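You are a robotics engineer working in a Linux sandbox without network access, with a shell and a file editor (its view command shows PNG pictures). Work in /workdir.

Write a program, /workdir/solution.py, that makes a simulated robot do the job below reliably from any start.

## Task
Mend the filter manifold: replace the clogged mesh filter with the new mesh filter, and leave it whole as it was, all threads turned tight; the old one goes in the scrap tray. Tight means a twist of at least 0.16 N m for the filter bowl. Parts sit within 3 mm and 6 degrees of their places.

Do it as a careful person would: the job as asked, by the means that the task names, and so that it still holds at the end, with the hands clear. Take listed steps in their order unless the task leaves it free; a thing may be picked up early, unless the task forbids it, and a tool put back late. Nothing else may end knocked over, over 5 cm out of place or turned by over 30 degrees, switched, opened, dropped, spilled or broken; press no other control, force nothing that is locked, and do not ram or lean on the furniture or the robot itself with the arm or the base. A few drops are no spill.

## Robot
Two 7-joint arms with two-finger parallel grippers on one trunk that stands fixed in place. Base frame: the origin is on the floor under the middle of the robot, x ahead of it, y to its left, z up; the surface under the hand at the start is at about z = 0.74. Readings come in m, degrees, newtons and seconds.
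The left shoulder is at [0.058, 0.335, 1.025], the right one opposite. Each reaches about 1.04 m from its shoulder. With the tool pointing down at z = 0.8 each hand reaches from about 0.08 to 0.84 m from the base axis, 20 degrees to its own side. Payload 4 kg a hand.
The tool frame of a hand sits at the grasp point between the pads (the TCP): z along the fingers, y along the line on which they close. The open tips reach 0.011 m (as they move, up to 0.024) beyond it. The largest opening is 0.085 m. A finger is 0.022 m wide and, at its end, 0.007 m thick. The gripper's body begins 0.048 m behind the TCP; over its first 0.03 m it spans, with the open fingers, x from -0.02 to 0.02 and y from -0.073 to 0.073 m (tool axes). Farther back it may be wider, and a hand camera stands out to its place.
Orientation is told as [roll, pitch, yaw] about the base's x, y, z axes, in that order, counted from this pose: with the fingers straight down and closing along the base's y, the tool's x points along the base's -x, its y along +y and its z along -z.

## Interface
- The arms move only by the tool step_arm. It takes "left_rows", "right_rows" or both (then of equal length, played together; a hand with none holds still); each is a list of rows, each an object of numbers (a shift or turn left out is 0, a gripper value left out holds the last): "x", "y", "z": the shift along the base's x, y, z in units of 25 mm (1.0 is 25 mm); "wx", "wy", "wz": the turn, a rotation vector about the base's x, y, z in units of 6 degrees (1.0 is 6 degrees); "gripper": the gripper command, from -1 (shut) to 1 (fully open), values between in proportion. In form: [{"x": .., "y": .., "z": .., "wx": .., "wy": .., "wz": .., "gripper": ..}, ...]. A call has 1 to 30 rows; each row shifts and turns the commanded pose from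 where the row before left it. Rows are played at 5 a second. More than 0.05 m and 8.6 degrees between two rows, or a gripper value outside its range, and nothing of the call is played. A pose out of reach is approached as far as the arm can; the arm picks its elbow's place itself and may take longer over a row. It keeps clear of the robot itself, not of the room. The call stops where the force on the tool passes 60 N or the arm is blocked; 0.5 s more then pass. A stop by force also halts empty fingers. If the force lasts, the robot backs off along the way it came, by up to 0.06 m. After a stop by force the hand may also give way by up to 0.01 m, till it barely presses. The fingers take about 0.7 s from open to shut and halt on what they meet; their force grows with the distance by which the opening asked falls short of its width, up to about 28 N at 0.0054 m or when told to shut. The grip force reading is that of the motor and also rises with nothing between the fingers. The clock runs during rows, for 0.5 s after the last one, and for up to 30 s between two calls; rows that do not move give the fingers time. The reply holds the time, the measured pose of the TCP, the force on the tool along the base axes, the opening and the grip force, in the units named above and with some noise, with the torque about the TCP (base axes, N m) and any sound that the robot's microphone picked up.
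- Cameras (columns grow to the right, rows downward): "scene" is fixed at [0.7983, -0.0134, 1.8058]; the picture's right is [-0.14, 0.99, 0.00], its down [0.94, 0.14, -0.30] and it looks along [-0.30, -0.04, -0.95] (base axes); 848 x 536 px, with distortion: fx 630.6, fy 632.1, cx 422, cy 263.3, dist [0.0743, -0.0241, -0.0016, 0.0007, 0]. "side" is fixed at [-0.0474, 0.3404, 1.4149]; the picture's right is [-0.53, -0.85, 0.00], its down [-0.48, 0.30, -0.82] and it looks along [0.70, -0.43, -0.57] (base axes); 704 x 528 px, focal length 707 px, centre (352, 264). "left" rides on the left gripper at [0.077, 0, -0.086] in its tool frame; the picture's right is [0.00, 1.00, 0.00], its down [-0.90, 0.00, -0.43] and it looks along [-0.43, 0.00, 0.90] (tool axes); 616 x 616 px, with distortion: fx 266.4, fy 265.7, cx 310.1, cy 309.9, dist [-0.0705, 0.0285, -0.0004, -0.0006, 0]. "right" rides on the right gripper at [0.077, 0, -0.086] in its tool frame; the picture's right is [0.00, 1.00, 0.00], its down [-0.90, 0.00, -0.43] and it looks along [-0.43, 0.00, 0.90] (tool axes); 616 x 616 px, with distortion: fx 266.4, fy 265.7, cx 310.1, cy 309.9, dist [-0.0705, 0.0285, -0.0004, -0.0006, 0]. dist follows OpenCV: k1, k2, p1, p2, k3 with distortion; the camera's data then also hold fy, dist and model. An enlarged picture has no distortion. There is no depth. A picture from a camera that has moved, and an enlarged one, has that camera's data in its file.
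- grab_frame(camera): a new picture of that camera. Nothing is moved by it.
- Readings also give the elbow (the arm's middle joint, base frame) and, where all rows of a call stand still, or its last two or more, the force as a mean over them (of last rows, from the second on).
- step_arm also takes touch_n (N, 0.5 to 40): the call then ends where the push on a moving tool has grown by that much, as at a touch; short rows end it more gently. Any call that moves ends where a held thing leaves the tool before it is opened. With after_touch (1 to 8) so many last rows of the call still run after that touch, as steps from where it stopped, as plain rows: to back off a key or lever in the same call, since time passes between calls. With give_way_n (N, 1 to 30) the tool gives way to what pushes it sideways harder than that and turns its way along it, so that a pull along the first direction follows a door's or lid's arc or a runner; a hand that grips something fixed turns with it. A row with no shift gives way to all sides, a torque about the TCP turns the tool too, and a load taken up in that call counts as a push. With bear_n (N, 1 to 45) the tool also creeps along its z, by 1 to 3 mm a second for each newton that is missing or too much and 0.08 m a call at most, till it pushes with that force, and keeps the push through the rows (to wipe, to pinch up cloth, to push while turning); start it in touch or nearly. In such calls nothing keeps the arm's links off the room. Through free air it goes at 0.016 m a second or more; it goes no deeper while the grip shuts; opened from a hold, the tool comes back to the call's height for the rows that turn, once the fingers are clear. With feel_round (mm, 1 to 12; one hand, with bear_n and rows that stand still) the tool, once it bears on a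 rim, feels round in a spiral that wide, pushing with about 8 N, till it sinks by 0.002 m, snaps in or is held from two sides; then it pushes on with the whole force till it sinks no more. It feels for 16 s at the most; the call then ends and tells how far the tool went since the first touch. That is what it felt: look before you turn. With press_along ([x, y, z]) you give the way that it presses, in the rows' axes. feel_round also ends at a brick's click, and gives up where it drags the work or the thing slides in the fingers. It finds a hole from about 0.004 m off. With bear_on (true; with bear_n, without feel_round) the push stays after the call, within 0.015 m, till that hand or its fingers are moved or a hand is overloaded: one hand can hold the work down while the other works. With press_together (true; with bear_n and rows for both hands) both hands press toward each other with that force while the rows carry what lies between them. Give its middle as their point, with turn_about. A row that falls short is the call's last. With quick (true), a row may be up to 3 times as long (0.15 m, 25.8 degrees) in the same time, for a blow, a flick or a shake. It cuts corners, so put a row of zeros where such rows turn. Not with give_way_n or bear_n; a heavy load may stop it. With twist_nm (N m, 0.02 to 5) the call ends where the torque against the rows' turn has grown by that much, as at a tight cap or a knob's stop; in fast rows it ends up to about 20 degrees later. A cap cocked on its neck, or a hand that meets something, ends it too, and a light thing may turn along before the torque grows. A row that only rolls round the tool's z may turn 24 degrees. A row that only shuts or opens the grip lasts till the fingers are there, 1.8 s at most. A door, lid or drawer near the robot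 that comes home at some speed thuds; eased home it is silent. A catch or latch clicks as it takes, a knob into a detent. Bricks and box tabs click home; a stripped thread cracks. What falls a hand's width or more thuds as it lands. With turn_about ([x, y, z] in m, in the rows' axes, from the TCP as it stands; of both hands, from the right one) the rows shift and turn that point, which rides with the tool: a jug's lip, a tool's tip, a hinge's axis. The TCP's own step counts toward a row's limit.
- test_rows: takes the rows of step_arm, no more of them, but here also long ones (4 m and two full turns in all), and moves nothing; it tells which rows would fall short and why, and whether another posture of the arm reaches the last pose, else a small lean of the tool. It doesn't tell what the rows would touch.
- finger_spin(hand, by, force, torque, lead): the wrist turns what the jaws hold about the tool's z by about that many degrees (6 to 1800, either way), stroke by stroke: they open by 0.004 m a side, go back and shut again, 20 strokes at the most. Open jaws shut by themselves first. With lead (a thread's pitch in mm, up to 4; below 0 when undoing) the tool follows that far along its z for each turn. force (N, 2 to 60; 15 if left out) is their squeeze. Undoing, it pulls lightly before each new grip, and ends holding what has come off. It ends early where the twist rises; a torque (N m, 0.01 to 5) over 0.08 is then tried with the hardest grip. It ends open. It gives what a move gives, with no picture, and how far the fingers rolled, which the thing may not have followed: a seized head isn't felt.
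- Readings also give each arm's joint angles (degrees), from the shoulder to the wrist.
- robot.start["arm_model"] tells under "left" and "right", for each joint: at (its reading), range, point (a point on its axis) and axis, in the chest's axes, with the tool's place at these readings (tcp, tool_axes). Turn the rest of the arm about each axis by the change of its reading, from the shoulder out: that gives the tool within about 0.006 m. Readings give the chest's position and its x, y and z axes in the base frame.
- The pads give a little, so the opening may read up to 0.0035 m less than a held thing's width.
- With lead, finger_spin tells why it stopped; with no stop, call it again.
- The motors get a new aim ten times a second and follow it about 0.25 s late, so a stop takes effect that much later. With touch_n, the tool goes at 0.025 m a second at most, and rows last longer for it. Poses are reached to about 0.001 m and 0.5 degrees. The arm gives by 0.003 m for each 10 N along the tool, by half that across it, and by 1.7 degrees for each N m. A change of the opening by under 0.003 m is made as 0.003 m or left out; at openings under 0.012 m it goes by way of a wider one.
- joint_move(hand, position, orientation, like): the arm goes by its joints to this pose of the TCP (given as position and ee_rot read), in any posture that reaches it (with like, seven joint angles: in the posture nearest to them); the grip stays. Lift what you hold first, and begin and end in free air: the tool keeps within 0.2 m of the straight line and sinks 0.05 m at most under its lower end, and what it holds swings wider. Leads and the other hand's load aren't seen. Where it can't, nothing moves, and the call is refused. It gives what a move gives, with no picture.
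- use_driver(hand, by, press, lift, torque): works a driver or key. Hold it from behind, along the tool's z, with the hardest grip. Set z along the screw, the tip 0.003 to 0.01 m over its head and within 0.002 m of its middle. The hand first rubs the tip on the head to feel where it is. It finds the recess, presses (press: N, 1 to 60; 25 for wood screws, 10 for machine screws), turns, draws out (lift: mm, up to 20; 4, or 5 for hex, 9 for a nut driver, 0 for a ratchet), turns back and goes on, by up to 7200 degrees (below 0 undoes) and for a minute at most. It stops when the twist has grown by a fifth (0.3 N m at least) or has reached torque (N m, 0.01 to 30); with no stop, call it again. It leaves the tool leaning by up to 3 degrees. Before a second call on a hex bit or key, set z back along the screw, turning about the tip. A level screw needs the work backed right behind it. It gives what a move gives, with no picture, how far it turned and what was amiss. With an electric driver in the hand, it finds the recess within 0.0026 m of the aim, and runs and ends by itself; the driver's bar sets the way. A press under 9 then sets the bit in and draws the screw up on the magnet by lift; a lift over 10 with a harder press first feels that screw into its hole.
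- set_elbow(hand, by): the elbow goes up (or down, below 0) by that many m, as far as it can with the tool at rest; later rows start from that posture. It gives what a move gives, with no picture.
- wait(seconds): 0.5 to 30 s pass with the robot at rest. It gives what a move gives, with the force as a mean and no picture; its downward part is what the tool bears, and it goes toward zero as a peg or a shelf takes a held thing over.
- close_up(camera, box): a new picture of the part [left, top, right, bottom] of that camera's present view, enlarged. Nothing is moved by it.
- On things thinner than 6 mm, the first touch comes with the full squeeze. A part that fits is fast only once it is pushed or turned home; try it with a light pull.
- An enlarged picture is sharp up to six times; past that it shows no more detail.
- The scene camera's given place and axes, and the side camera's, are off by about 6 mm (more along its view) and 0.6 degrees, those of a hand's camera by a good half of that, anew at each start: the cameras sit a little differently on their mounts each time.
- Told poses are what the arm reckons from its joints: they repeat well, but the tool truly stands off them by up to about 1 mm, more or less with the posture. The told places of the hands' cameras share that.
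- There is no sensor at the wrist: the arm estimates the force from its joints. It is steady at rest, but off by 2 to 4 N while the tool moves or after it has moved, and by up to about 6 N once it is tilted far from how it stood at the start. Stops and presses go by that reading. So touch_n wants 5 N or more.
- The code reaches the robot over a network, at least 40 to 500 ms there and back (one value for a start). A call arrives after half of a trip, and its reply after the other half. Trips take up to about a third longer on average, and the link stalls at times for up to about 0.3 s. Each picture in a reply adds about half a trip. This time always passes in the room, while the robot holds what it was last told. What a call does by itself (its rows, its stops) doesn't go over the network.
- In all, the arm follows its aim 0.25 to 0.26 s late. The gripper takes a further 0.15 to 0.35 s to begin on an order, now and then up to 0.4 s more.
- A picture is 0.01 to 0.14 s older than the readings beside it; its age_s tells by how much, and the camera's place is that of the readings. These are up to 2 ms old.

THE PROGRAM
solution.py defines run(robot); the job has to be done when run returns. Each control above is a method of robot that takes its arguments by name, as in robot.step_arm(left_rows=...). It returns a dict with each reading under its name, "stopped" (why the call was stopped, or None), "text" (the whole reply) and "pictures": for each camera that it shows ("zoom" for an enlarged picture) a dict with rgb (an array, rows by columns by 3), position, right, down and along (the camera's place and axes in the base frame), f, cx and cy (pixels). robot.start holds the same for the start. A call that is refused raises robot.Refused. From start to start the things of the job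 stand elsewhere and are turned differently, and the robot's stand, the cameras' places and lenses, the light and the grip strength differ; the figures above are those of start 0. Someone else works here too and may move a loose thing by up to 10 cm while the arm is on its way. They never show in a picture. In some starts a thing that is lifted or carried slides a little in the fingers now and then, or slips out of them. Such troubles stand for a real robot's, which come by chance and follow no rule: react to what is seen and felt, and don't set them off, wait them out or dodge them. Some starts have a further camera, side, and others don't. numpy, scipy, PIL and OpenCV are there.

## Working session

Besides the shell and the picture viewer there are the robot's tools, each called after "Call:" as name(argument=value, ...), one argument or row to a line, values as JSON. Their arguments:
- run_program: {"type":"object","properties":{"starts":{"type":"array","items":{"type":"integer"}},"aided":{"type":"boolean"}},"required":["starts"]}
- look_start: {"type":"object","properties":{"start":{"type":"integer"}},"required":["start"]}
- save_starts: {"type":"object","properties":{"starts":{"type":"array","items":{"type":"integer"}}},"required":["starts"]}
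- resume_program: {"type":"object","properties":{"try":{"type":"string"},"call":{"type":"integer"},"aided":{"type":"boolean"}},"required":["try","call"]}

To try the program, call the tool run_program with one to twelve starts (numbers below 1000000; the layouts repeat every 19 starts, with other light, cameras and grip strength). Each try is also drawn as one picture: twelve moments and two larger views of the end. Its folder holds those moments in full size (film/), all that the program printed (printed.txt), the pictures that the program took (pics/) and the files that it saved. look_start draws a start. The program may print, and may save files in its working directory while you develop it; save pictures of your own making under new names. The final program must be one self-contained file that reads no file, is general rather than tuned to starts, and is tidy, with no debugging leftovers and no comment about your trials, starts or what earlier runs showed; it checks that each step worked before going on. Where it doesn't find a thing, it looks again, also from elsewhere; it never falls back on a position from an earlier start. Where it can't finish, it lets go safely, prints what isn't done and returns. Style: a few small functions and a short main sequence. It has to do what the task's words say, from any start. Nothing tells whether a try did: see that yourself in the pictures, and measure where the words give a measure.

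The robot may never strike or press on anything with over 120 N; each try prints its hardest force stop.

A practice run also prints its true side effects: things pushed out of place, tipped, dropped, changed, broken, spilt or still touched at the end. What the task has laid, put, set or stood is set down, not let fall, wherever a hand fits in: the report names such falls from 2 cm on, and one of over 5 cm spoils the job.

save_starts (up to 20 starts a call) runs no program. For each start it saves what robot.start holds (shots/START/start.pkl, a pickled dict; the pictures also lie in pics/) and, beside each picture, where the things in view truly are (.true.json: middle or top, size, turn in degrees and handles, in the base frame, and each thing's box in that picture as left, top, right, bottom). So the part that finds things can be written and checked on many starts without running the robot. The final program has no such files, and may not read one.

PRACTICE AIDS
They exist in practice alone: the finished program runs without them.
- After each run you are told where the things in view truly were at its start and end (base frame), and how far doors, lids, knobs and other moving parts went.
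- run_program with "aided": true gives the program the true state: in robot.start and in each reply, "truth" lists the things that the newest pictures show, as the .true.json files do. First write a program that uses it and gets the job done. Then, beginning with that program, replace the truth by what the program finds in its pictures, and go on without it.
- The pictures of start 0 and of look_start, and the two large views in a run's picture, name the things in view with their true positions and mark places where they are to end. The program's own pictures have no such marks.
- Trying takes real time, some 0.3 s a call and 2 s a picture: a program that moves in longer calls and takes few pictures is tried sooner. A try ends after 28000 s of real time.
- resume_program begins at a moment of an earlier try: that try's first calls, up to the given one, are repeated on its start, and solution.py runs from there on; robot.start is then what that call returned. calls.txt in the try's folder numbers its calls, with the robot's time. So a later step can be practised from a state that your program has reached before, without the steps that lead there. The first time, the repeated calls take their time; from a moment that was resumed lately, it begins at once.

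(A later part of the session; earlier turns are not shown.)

View /workdir/v/t.png

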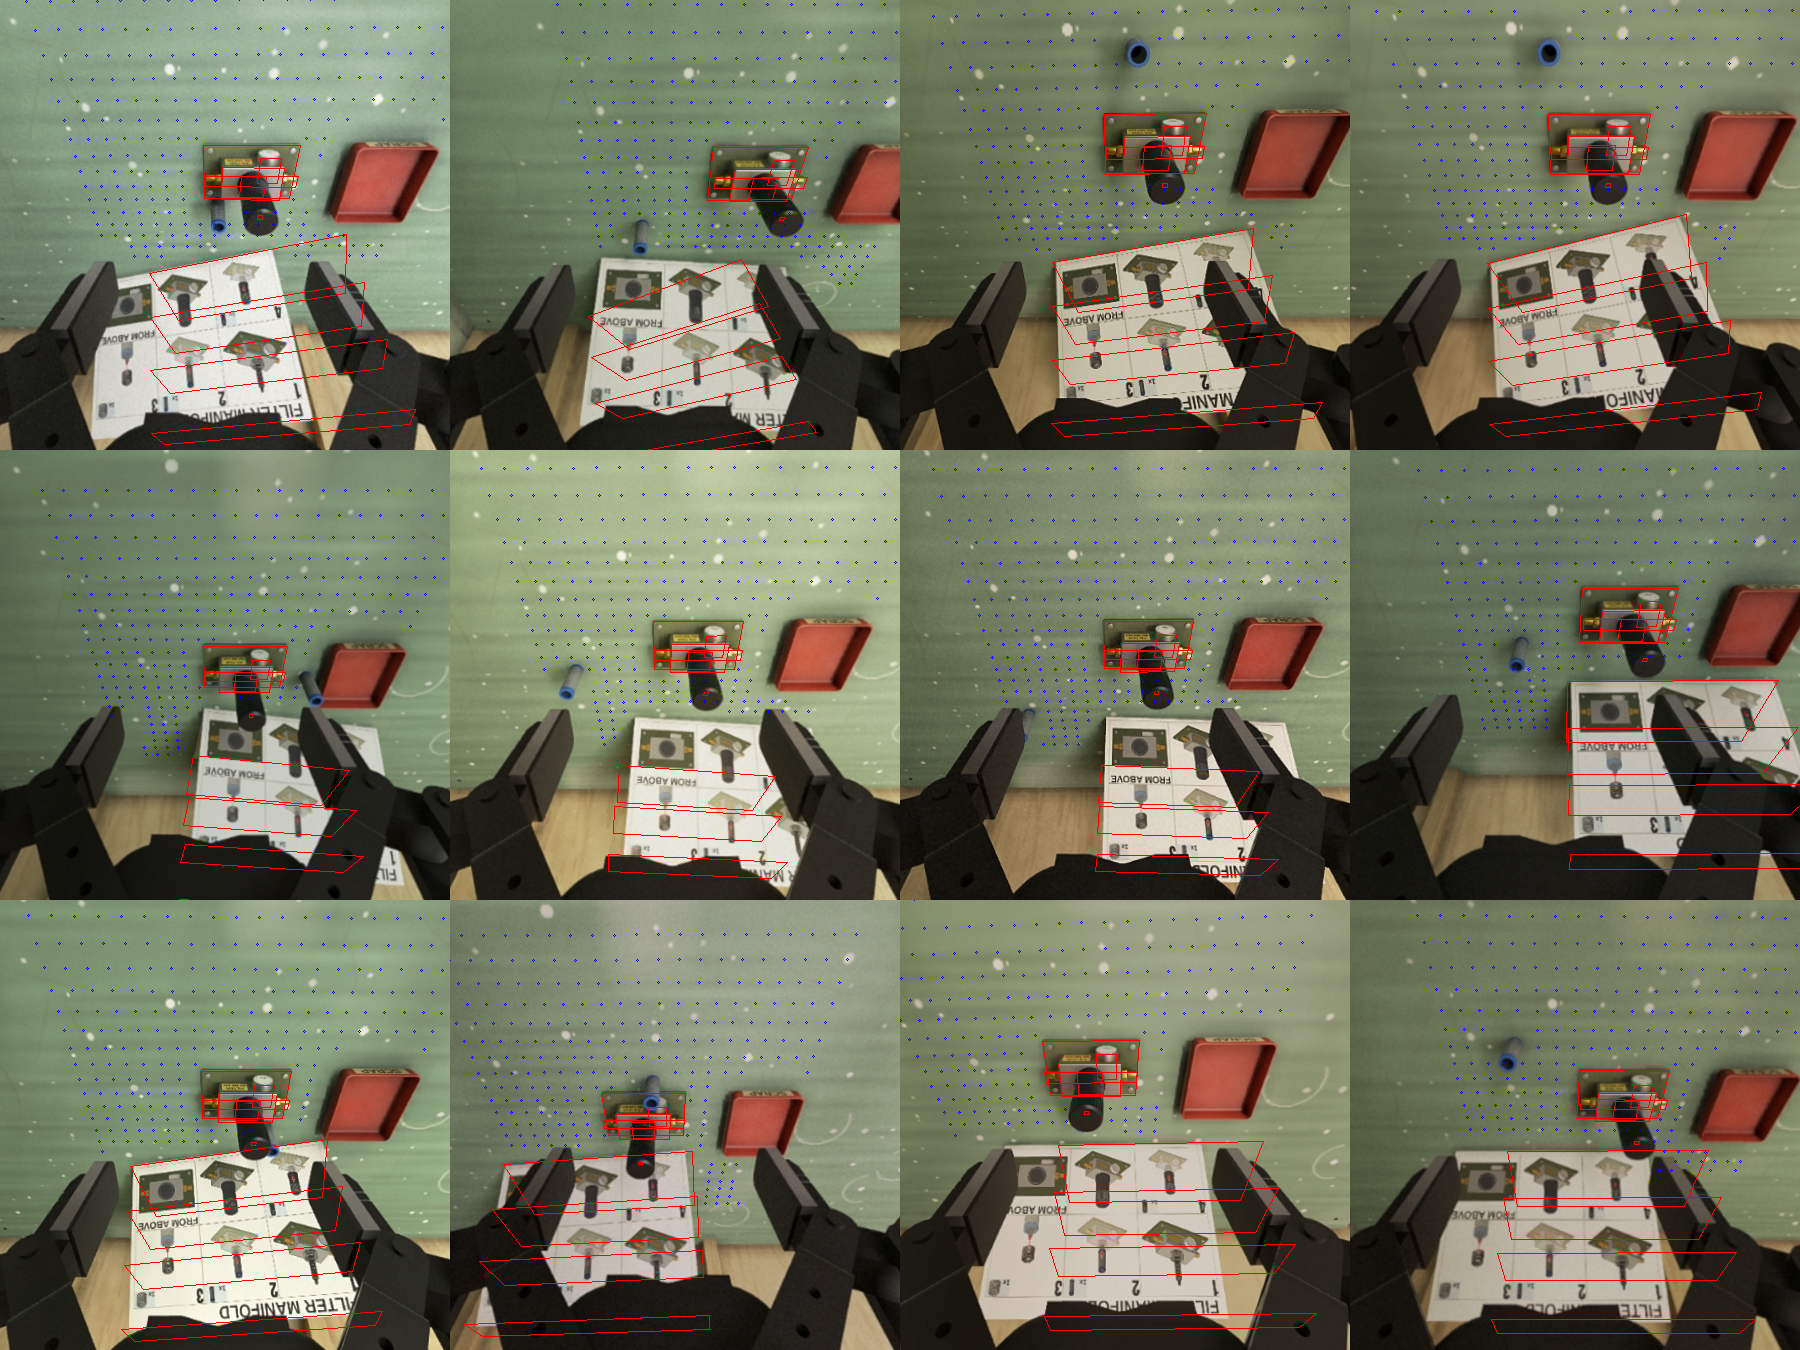

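```bash
cd /workdir && wc -l src/main.py && sed -n 1,420p src/main.py
```

```text
1148 src/main.py
"""Replace the clogged mesh filter of the filter manifold.

The hand cameras find the parts by fitting their outlines, and a height map of the bench keeps
the gripper clear of everything else. Each move of a part is checked by feel and by sight; a part
that is not where it should be is searched for and picked up as it lies.

A pose of a hand is [x, y, z, yaw, tilt]: the jaws always close along a level line, and the tilt
swings the fingers from straight down toward the heading given by the yaw.
"""
from dataclasses import dataclass, replace
from functools import lru_cache
from itertools import chain, combinations, product
from typing import Callable, NamedTuple

import cv2
import numpy as np
from scipy.optimize import least_squares
from scipy.spatial import cKDTree
from scipy.spatial.transform import Rotation

UP = np.array([0.0, 0.0, 1.0])
BENCH = 0.74
BLOCK_TOP = 0.788
TRAY_FLOOR, TRAY_RIM = 0.743, 0.77
MAP_CORNER, MAP_CELL, MAP_SHAPE = np.array([-0.1, -1.0]), 0.002, (1000, 700)
MARGIN, HEADROOM = 0.015, 0.02  # kept beside and above things while travelling
FULL_GAP = 0.085
PITCH, STROKE = 0.002, 300  # of the bowl's thread; degrees in one turn of the wrist
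TWIST = 0.3  # N m with which the bowl is tightened


class Mishap(Exception):
    """A step went wrong in a way that another try may mend."""


class Unfinished(Exception):
    """The job cannot go on."""


class Place(NamedTuple):
    centre: np.ndarray
    axis: np.ndarray

    @property
    def stands(self):
        return abs(self.axis[2]) > 0.94


# ---------------------------------------------------------------- geometry

def length(vectors):
    return np.linalg.norm(vectors, axis=-1)


def unit(vectors):
    return vectors / (length(vectors)[..., None] + 1e-12)


def angle(first, second):
    return np.degrees(np.arccos(np.clip((unit(first) * unit(second)).sum(-1), -1, 1)))


def bearing(vector):
    return np.degrees(np.arctan2(vector[1], vector[0]))


def heading(yaw):
    return np.array([np.cos(np.radians(yaw)), np.sin(np.radians(yaw)), 0])


def wrapped(degrees):
    return (degrees + 180) % 360 - 180


def grid(*ranges):
    return np.array(list(product(*ranges)), float)


def tool_axes(poses):
    return Rotation.from_euler('ZY', poses[..., 3:] * [1, -1], degrees=True).as_matrix() * [-1, 1, -1]


def resampled(poses, shift, turn):
    """The path through the poses, in even steps of at most this shift and turn."""
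    steps = np.diff(poses, axis=0)
    way = np.r_[0, np.cumsum(np.maximum(length(steps[:, :3]) / shift, length(steps[:, 3:]) / turn))]
    marks = np.linspace(0, way[-1], int(way[-1]) + 2)
    return np.column_stack([np.interp(marks, way, column) for column in np.transpose(poses)])


def tip_reach(gap):
    return 0.011 + 0.013 * np.sqrt(max(0, 1 - (gap / FULL_GAP) ** 2))


def gripper_boxes(gap):
    """Fingers and palm (the first eight), camera and wrist, as ranges along the tool's axes."""
    pad, tip = gap / 2, tip_reach(gap)
    half = [(-0.011, 0.011, pad, pad + 0.007, tip - 0.038, tip),
            (-0.011, 0.011, pad, pad + 0.014, tip - 0.045, tip - 0.007),
            (-0.02, 0.02, pad, pad + 0.027, -0.085, tip - 0.04),
            (-0.02, 0.02, 0, min(0.073, pad + 0.05), -0.085, -0.048)]
    other_half = [(a, b, -d, -c, e, f) for a, b, c, d, e, f in half]
    rest = [(0, 0.105, -0.02, 0.02, -0.125, -0.07),
            (0, 0.085, -0.045, 0.045, -0.17, -0.125),
            (-0.046, 0.046, -0.055, 0.055, -0.36, -0.085)]
    return np.reshape(half + other_half + rest, (-1, 3, 2))


@lru_cache
def gripper_points(*gaps):
    """Points all over the gripper's surface at these openings, in the tool frame."""
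    faces = []
    for box in np.vstack([gripper_boxes(gap) for gap in gaps]):
        points = grid(*(np.linspace(low, high, 2 + int((high - low) / 0.009)) for low, high in box))
        faces.append(points[(points[..., None] == box).any((1, 2))])
    return np.unique(np.vstack(faces), axis=0)


def slab(middle, yaw, xs, ys, top):
    """The upper corners of a box that is set out from a point along a heading."""
    corners = middle + grid(xs, ys) @ [heading(yaw), heading(yaw + 90)]
    return np.c_[corners[:, :2], np.full(4, top)]


def build_up(heights, points):
    """Raise the height map to the top of the points, all over their footprint."""
    cells = np.round((points[:, :2] - MAP_CORNER) / MAP_CELL).astype(np.int32)
    layer = cv2.fillConvexPoly(np.zeros_like(heights), cv2.convexHull(cells), points[:, 2].max())
    np.maximum(heights, layer, out=heights)


def look_up(heights, points):
    cells = np.round((points[..., :2] - MAP_CORNER) / MAP_CELL).astype(int)
    return heights[cells[..., 1].clip(0, MAP_SHAPE[0] - 1), cells[..., 0].clip(0, MAP_SHAPE[1] - 1)]


def lowest(poses, body, heights):
    """The least height of the TCP, for each pose, that keeps these tool points over the map."""
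    points = body @ np.swapaxes(tool_axes(poses), -1, -2)
    return (look_up(heights, points + poses[..., None, :3]) - points[..., 2]).max(-1)


# ---------------------------------------------------------------- the parts and how they look

def ramp(value, low, high):
    return np.clip((value - low) / (high - low), 0, 1)


def blur(image, sigma):
    return cv2.GaussianBlur(image, (0, 0), sigma)


def disc(size):
    return cv2.getStructuringElement(cv2.MORPH_ELLIPSE, (int(size) | 1,) * 2)


def blue(view, pixel):
    red, _, blue_ = cv2.split(blur(view.rgb, 1))
    return ramp((blue_ - red) / (blue_ + red + 0.15), 0.06, 0.16)


def black(view, pixel):
    rgb = blur(view.rgb, 1)
    red, green, blue_ = cv2.split(rgb)
    light = rgb.max(2)
    around = cv2.dilate(light, np.ones((3, 3)), iterations=max(2, round(0.002 / pixel)))
    dark = ramp(light, 0.48, 0.36)
    edge = ramp(light / (around + 0.01), 0.8, 0.6) * ramp(light, 0.7, 0.6)
    sheen = ramp(green - (red + blue_) / 2, 0.07, 0.04) * ramp(light, 0.95, 0.8)
    return np.maximum.reduce([dark, edge, sheen]) * ramp(np.abs(red - blue_), 0.22, 0.16)


def coiled(view, pixel):
    light = np.log(blur(view.rgb[..., [0, 2]].mean(2), 0.00022 / pixel) + 0.15)
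    wires = view.free * ramp(cv2.morphologyEx(light, cv2.MORPH_TOPHAT, disc(0.0032 / pixel)), 0.08, 0.16)
    coil = cv2.morphologyEx(wires, cv2.MORPH_CLOSE, disc(0.005 / pixel))
    return cv2.dilate(cv2.morphologyEx(coil, cv2.MORPH_OPEN, disc(0.0015 / pixel)), disc(0.001 / pixel))


def clogged(wall):
    return ramp(np.abs(blur(wall[12:-8], 1) - blur(wall[12:-8], 3)).mean(), 0.035, 0.055)


def clean(wall):
    return 1 - clogged(wall)


def striped(wall):
    along, around = (np.abs(np.diff(wall, axis=axis)).mean() + 1e-6 for axis in (0, 1))
    return ramp(along / around, 0.5, 1.8)


def ribbed(wall):
    top, bottom = (np.abs(np.diff(zone.mean(0), 2)).mean() + 1e-6 for zone in (wall[-15:-2], wall[2:15]))
    return ramp(top / bottom, 0.3, 1.5)


@dataclass(eq=False)
class Part:
    name: str
    cue: Callable  # how much each pixel of a view looks like it
    marks: Callable  # how much an unrolled wall looks like its own, the right way up
    profile: tuple  # rings of (height, radius, whether the wall above the ring shows the cue)
    bore: float  # radius of the hole through it
    width: float  # opening of the jaws that hold it
    hold: float  # where it is pinched, above its centre
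    seat: float  # height of its centre when it is put on the manifold
    sure: float  # the belief that is enough there, where some of it is hidden

    def __post_init__(self):
        self.half, self.radius = self.profile[-1][0], self.profile[0][1]

    def extent(self, axis, direction=UP):
        """How far it reaches from its centre along a direction."""
        share = min(1, abs(axis @ direction))
        return self.half * share + self.radius * np.sqrt(1 - share ** 2)

    def rims(self, place):
        across = unit(np.cross(place.axis, [0.6, 0.48, 0.64]))
        turns = np.linspace(0, 2 * np.pi, 32, endpoint=False)[:, None]
        circle = np.cos(turns) * across + np.sin(turns) * np.cross(place.axis, across)
        return np.array([place.centre + h * place.axis + r * circle for h, r, _ in self.profile])

    def outline(self, place):
        return self.rims(place).reshape(-1, 3)


CAPPED = ((-0.038, 0.013, 1), (-0.0305, 0.013, 0), (0.0305, 0.013, 1), (0.038, 0.013, 0))
COIL = ((-0.01, 0.011, 1), (0.01, 0.011, 0))
COLLARED = ((-0.053, 0.0245, 1), (-0.036, 0.0245, 1), (-0.033, 0.022, 1), (0.05, 0.0225, 1), (0.053, 0.02, 0))
NEW = Part('new mesh filter', blue, clean, CAPPED, bore=0.0085, width=0.0258, hold=0.01, seat=0.826, sure=0.25)
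OLD = replace(NEW, name='clogged mesh filter', marks=clogged)
SPRING = Part('filter spring', coiled, striped, COIL, bore=0.008, width=0.0214, hold=0, seat=0.874, sure=0.28)
BOWL = Part('filter bowl', black, ribbed, COLLARED, bore=0, width=0.0443, hold=0.024, seat=0.849, sure=0.6)


# ---------------------------------------------------------------- seeing

@dataclass
class View:
    """A pinhole picture, with its colours balanced and the gripper's own pixels marked as not free."""
    origin: np.ndarray
    axes: np.ndarray
    focal: float
    middle: np.ndarray
    rgb: np.ndarray = None
    free: np.ndarray = None

    def mounted(self, error):
        return replace(self, origin=self.origin + self.axes @ error[:3],
                       axes=self.axes @ Rotation.from_rotvec(error[3:]).as_matrix())

    def project(self, points):
        local = (points - self.origin) @ self.axes
        return local[..., :2] / np.maximum(local[..., 2:], 0.005) * self.focal + self.middle

    def on_level(self, pixels, z):
        rays = np.insert((pixels - self.middle) / self.focal, 2, 1, axis=-1) @ self.axes.T
        return self.origin + rays * (z - self.origin[2]) / np.minimum(rays[..., 2:], -0.01)

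    def pixel_size(self, point):
        return max((point - self.origin) @ self.axes[:, 2], 0.05) / self.focal

    def sample(self, image, points):
        return cv2.remap(image, self.project(points).astype(np.float32), None, cv2.INTER_LINEAR)


def fill(canvas, pixels, value):
    corners = np.round(pixels.reshape(-1, 2) * 16).astype(np.int32)
    cv2.fillConvexPoly(canvas, cv2.convexHull(corners), value, shift=4)


def draw(part, place, view, corner, shape):
    """The cue that the part would give in a window of the view."""
    canvas = np.zeros(shape, np.float32)
    rims = part.rims(place)
    eye = (view.origin - place.centre) @ place.axis
    for i in sorted(range(len(rims) - 1), key=lambda i: -abs(part.profile[i][0] - eye)):
        fill(canvas, view.project(rims[i:i + 2]) - corner, part.profile[i][2])
    if part.bore and abs(eye) > part.half:
        cap = rims[-2:] if eye > 0 else rims[:2]
        middles = cap.mean(1, keepdims=True)
        mouths = view.project(middles + unit(cap - middles) * part.bore) - corner
        area, hole = cv2.intersectConvexConvex(*mouths.astype(np.float32))
        if area > 1:
            fill(canvas, hole, 0)
    return canvas


class Sight:
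    """What one view shows of one part that is thought to be near a point."""

    def __init__(self, part, view, point):
        self.part, self.view, self.pixel = part, view, view.pixel_size(point)
        self.cue = part.cue(view, self.pixel).astype(np.float32)

    def window(self, place, margin):
        """Cue, free pixels, a way to draw the part and the pixel size, in a small window round a place."""
        pixel = self.view.pixel_size(place.centre)
        step = max(1, round(0.0008 / pixel))
        outline = self.view.project(self.part.outline(place))
        corner = np.floor(outline.min(0) - margin / pixel)
        size = np.minimum(np.ceil((outline.max(0) + margin / pixel - corner) / step), 400).astype(int)

        def shrink(image):
            return cv2.resize(image, size, interpolation=cv2.INTER_AREA)

        def cut(image):
            return shrink(cv2.warpAffine(image, np.c_[np.eye(2), -corner], size * step, flags=cv2.INTER_NEAREST))

        def model(other):
            return shrink(draw(self.part, other, self.view, corner, size[::-1] * step))

        return cut(self.cue), cut(self.view.free), model, pixel * step

    def match(self, place, must_show=0.85):
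        """Overlap, from 0 to 1, of the cue with the part drawn at this place."""
        cue, free, model, pixel = self.window(place, 0.006)
        drawn = model(place)
        near = cv2.dilate(drawn, np.ones((3, 3)), iterations=max(1, round(0.004 / pixel))) > 0
        union = (np.maximum(cue, drawn) * free * near).sum()
        return (np.minimum(cue, drawn) * free).sum() / max(union, must_show * drawn.sum(), 1)

    def misfit(self, around, softness):
        """The blurred difference between cue and drawing, as a function of places near this one."""
        cue, free, model, pixel = self.window(around, 0.006 + 3 * softness)
        gain = 2e4 * pixel * np.sqrt(softness)
        return lambda place: gain * blur((model(place) - cue) * free, softness / pixel).ravel()

    def marks(self, place):
        """How well the wall that faces the camera bears the part's own marks."""
        facing = unit(np.cross(place.axis, np.cross(self.view.origin - place.centre, place.axis)))
        turns = np.linspace(-0.8, 0.8, 48)[:, None]
        arc = self.part.width / 2 * (np.cos(turns) * facing + np.sin(turns) * np.cross(place.axis, facing))
        wall = place.centre + np.linspace(-0.9, 0.9, 48)[:, None, None] * self.part.half * place.axis + arc
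        return self.part.marks(np.log(self.view.sample(blur(self.view.rgb.mean(2), 1), wall) + 0.1))

    def guesses(self, heights):
        """The best places, standing or lying on the map, for each strong patch of the cue."""
        part = self.part
        small = cv2.resize(self.cue * self.view.free, None, fx=0.25, fy=0.25, interpolation=cv2.INTER_AREA)
        heat = blur(small, part.radius / self.pixel / 4)
        peaks = np.argwhere((heat == cv2.dilate(heat, np.ones((7, 7)))) & (heat > 0.1))
        peaks = sorted(peaks, key=lambda peak: -heat[tuple(peak)])[:8]
        offset = part.half - 0.004 if part.cue is blue else 0
        for peak, level in product(peaks, (BENCH, BLOCK_TOP)):
            for axes in ([UP, -UP], [heading(yaw) for yaw in range(0, 360, 15)]):
                places = []
                for axis in axes:
                    height = level + part.extent(axis) + offset * axis[2]
                    place = Place(self.view.on_level(4 * peak[::-1] + 1.5, height) - offset * axis, axis)
                    if abs(look_up(heights, place.centre) - level) < 0.012:
                        places.append(place)
                if places:
                    yield max(places, key=self.match)


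def fit(sights, place, shifts, turns=()):
    """The place that suits the sights best; shifts and turns are how far it is likely to be off."""
    moves = np.array([np.r_[s, 0, 0, 0] for s in shifts] + [np.r_[0, 0, 0, np.radians(t)] for t in turns])
    sizes = length(moves * np.repeat([1, sights[0].part.half + 0.01], 3))

    def moved(amounts):
        twist = amounts @ moves
        return Place(place.centre + twist[:3], Rotation.from_rotvec(twist[3:]).apply(place.axis))

    def misfit(amounts):
        return np.concatenate([measure(moved(amounts)) for measure in measures])

    amounts = np.zeros(len(moves))
    for softness in (0.004, 0.002, 0.001):
        measures = [sight.misfit(moved(amounts), softness) for sight in sights]
        for _ in range(5):
            slope = np.array([(misfit(amounts + nudge) - misfit(amounts - nudge)) / (2 * nudge.max())
                              for nudge in np.diag(0.0006 / sizes)])
            step = np.linalg.solve(slope @ slope.T + np.eye(len(moves)), slope @ misfit(amounts) + amounts)
            size = np.abs(step * sizes).max() + 1e-9
            amounts = amounts - step * min(1, 1.5 * softness / size)
            if size < softness / 15:
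                break
    return moved(amounts)


def fit_resting(sights, place, rise=0.0005, lean=0):
    """Fit a part that rests on something: it may be shifted, and turned if it lies."""
    turns = [] if place.stands else [15 * UP]
    if lean:
        turns += list(lean * np.eye(3)[:2]) if place.stands else [lean * unit(np.cross(UP, place.axis))]
    return fit(sights, place, np.diag([0.03, 0.03, rise]), turns)


def belief(sights, place, must_show=0.85):
    """How surely the part is at this place, by the two sights that show it best."""
    beliefs = [sight.match(place, must_show) * (0.4 + 0.6 * sight.marks(place)) for sight in sights]
    return np.mean(sorted(beliefs)[-2:]) if sights else 0


def recognise(sights, guesses):
    """The most believable place that a fit of all sights reaches from one of the guesses."""
    def refined(place):
        matches = [sight.match(place) for sight in sights]
        clear = [sight for sight, match in zip(sights, matches) if match >= 0.6 * max(matches)]
        if len(clear) == 1:
            return fit_resting(clear, place)
        centre, axis = fit_resting(clear, place, 0.008, 5)
        if abs(axis[2]) > 0.985:
            return fit_resting(clear, Place(centre, UP * np.sign(axis[2])), 0.008)
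        return Place(centre, unit(axis * [1, 1, abs(axis[2]) > 0.07]))

    ranked = sorted(guesses, key=lambda place: -belief(sights, place))
    best = max(map(refined, ranked[:4]), key=lambda place: belief(sights, place))
    return max(map(refined, [best, Place(best.centre, -best.axis)]), key=lambda place: belief(sights, place))


def is_green(rgb):
    return rgb[..., 1] > 1.08 * rgb[..., [0, 2]].max(-1)


def specks(view):
    """Pixels of the light specks on the bench."""
```

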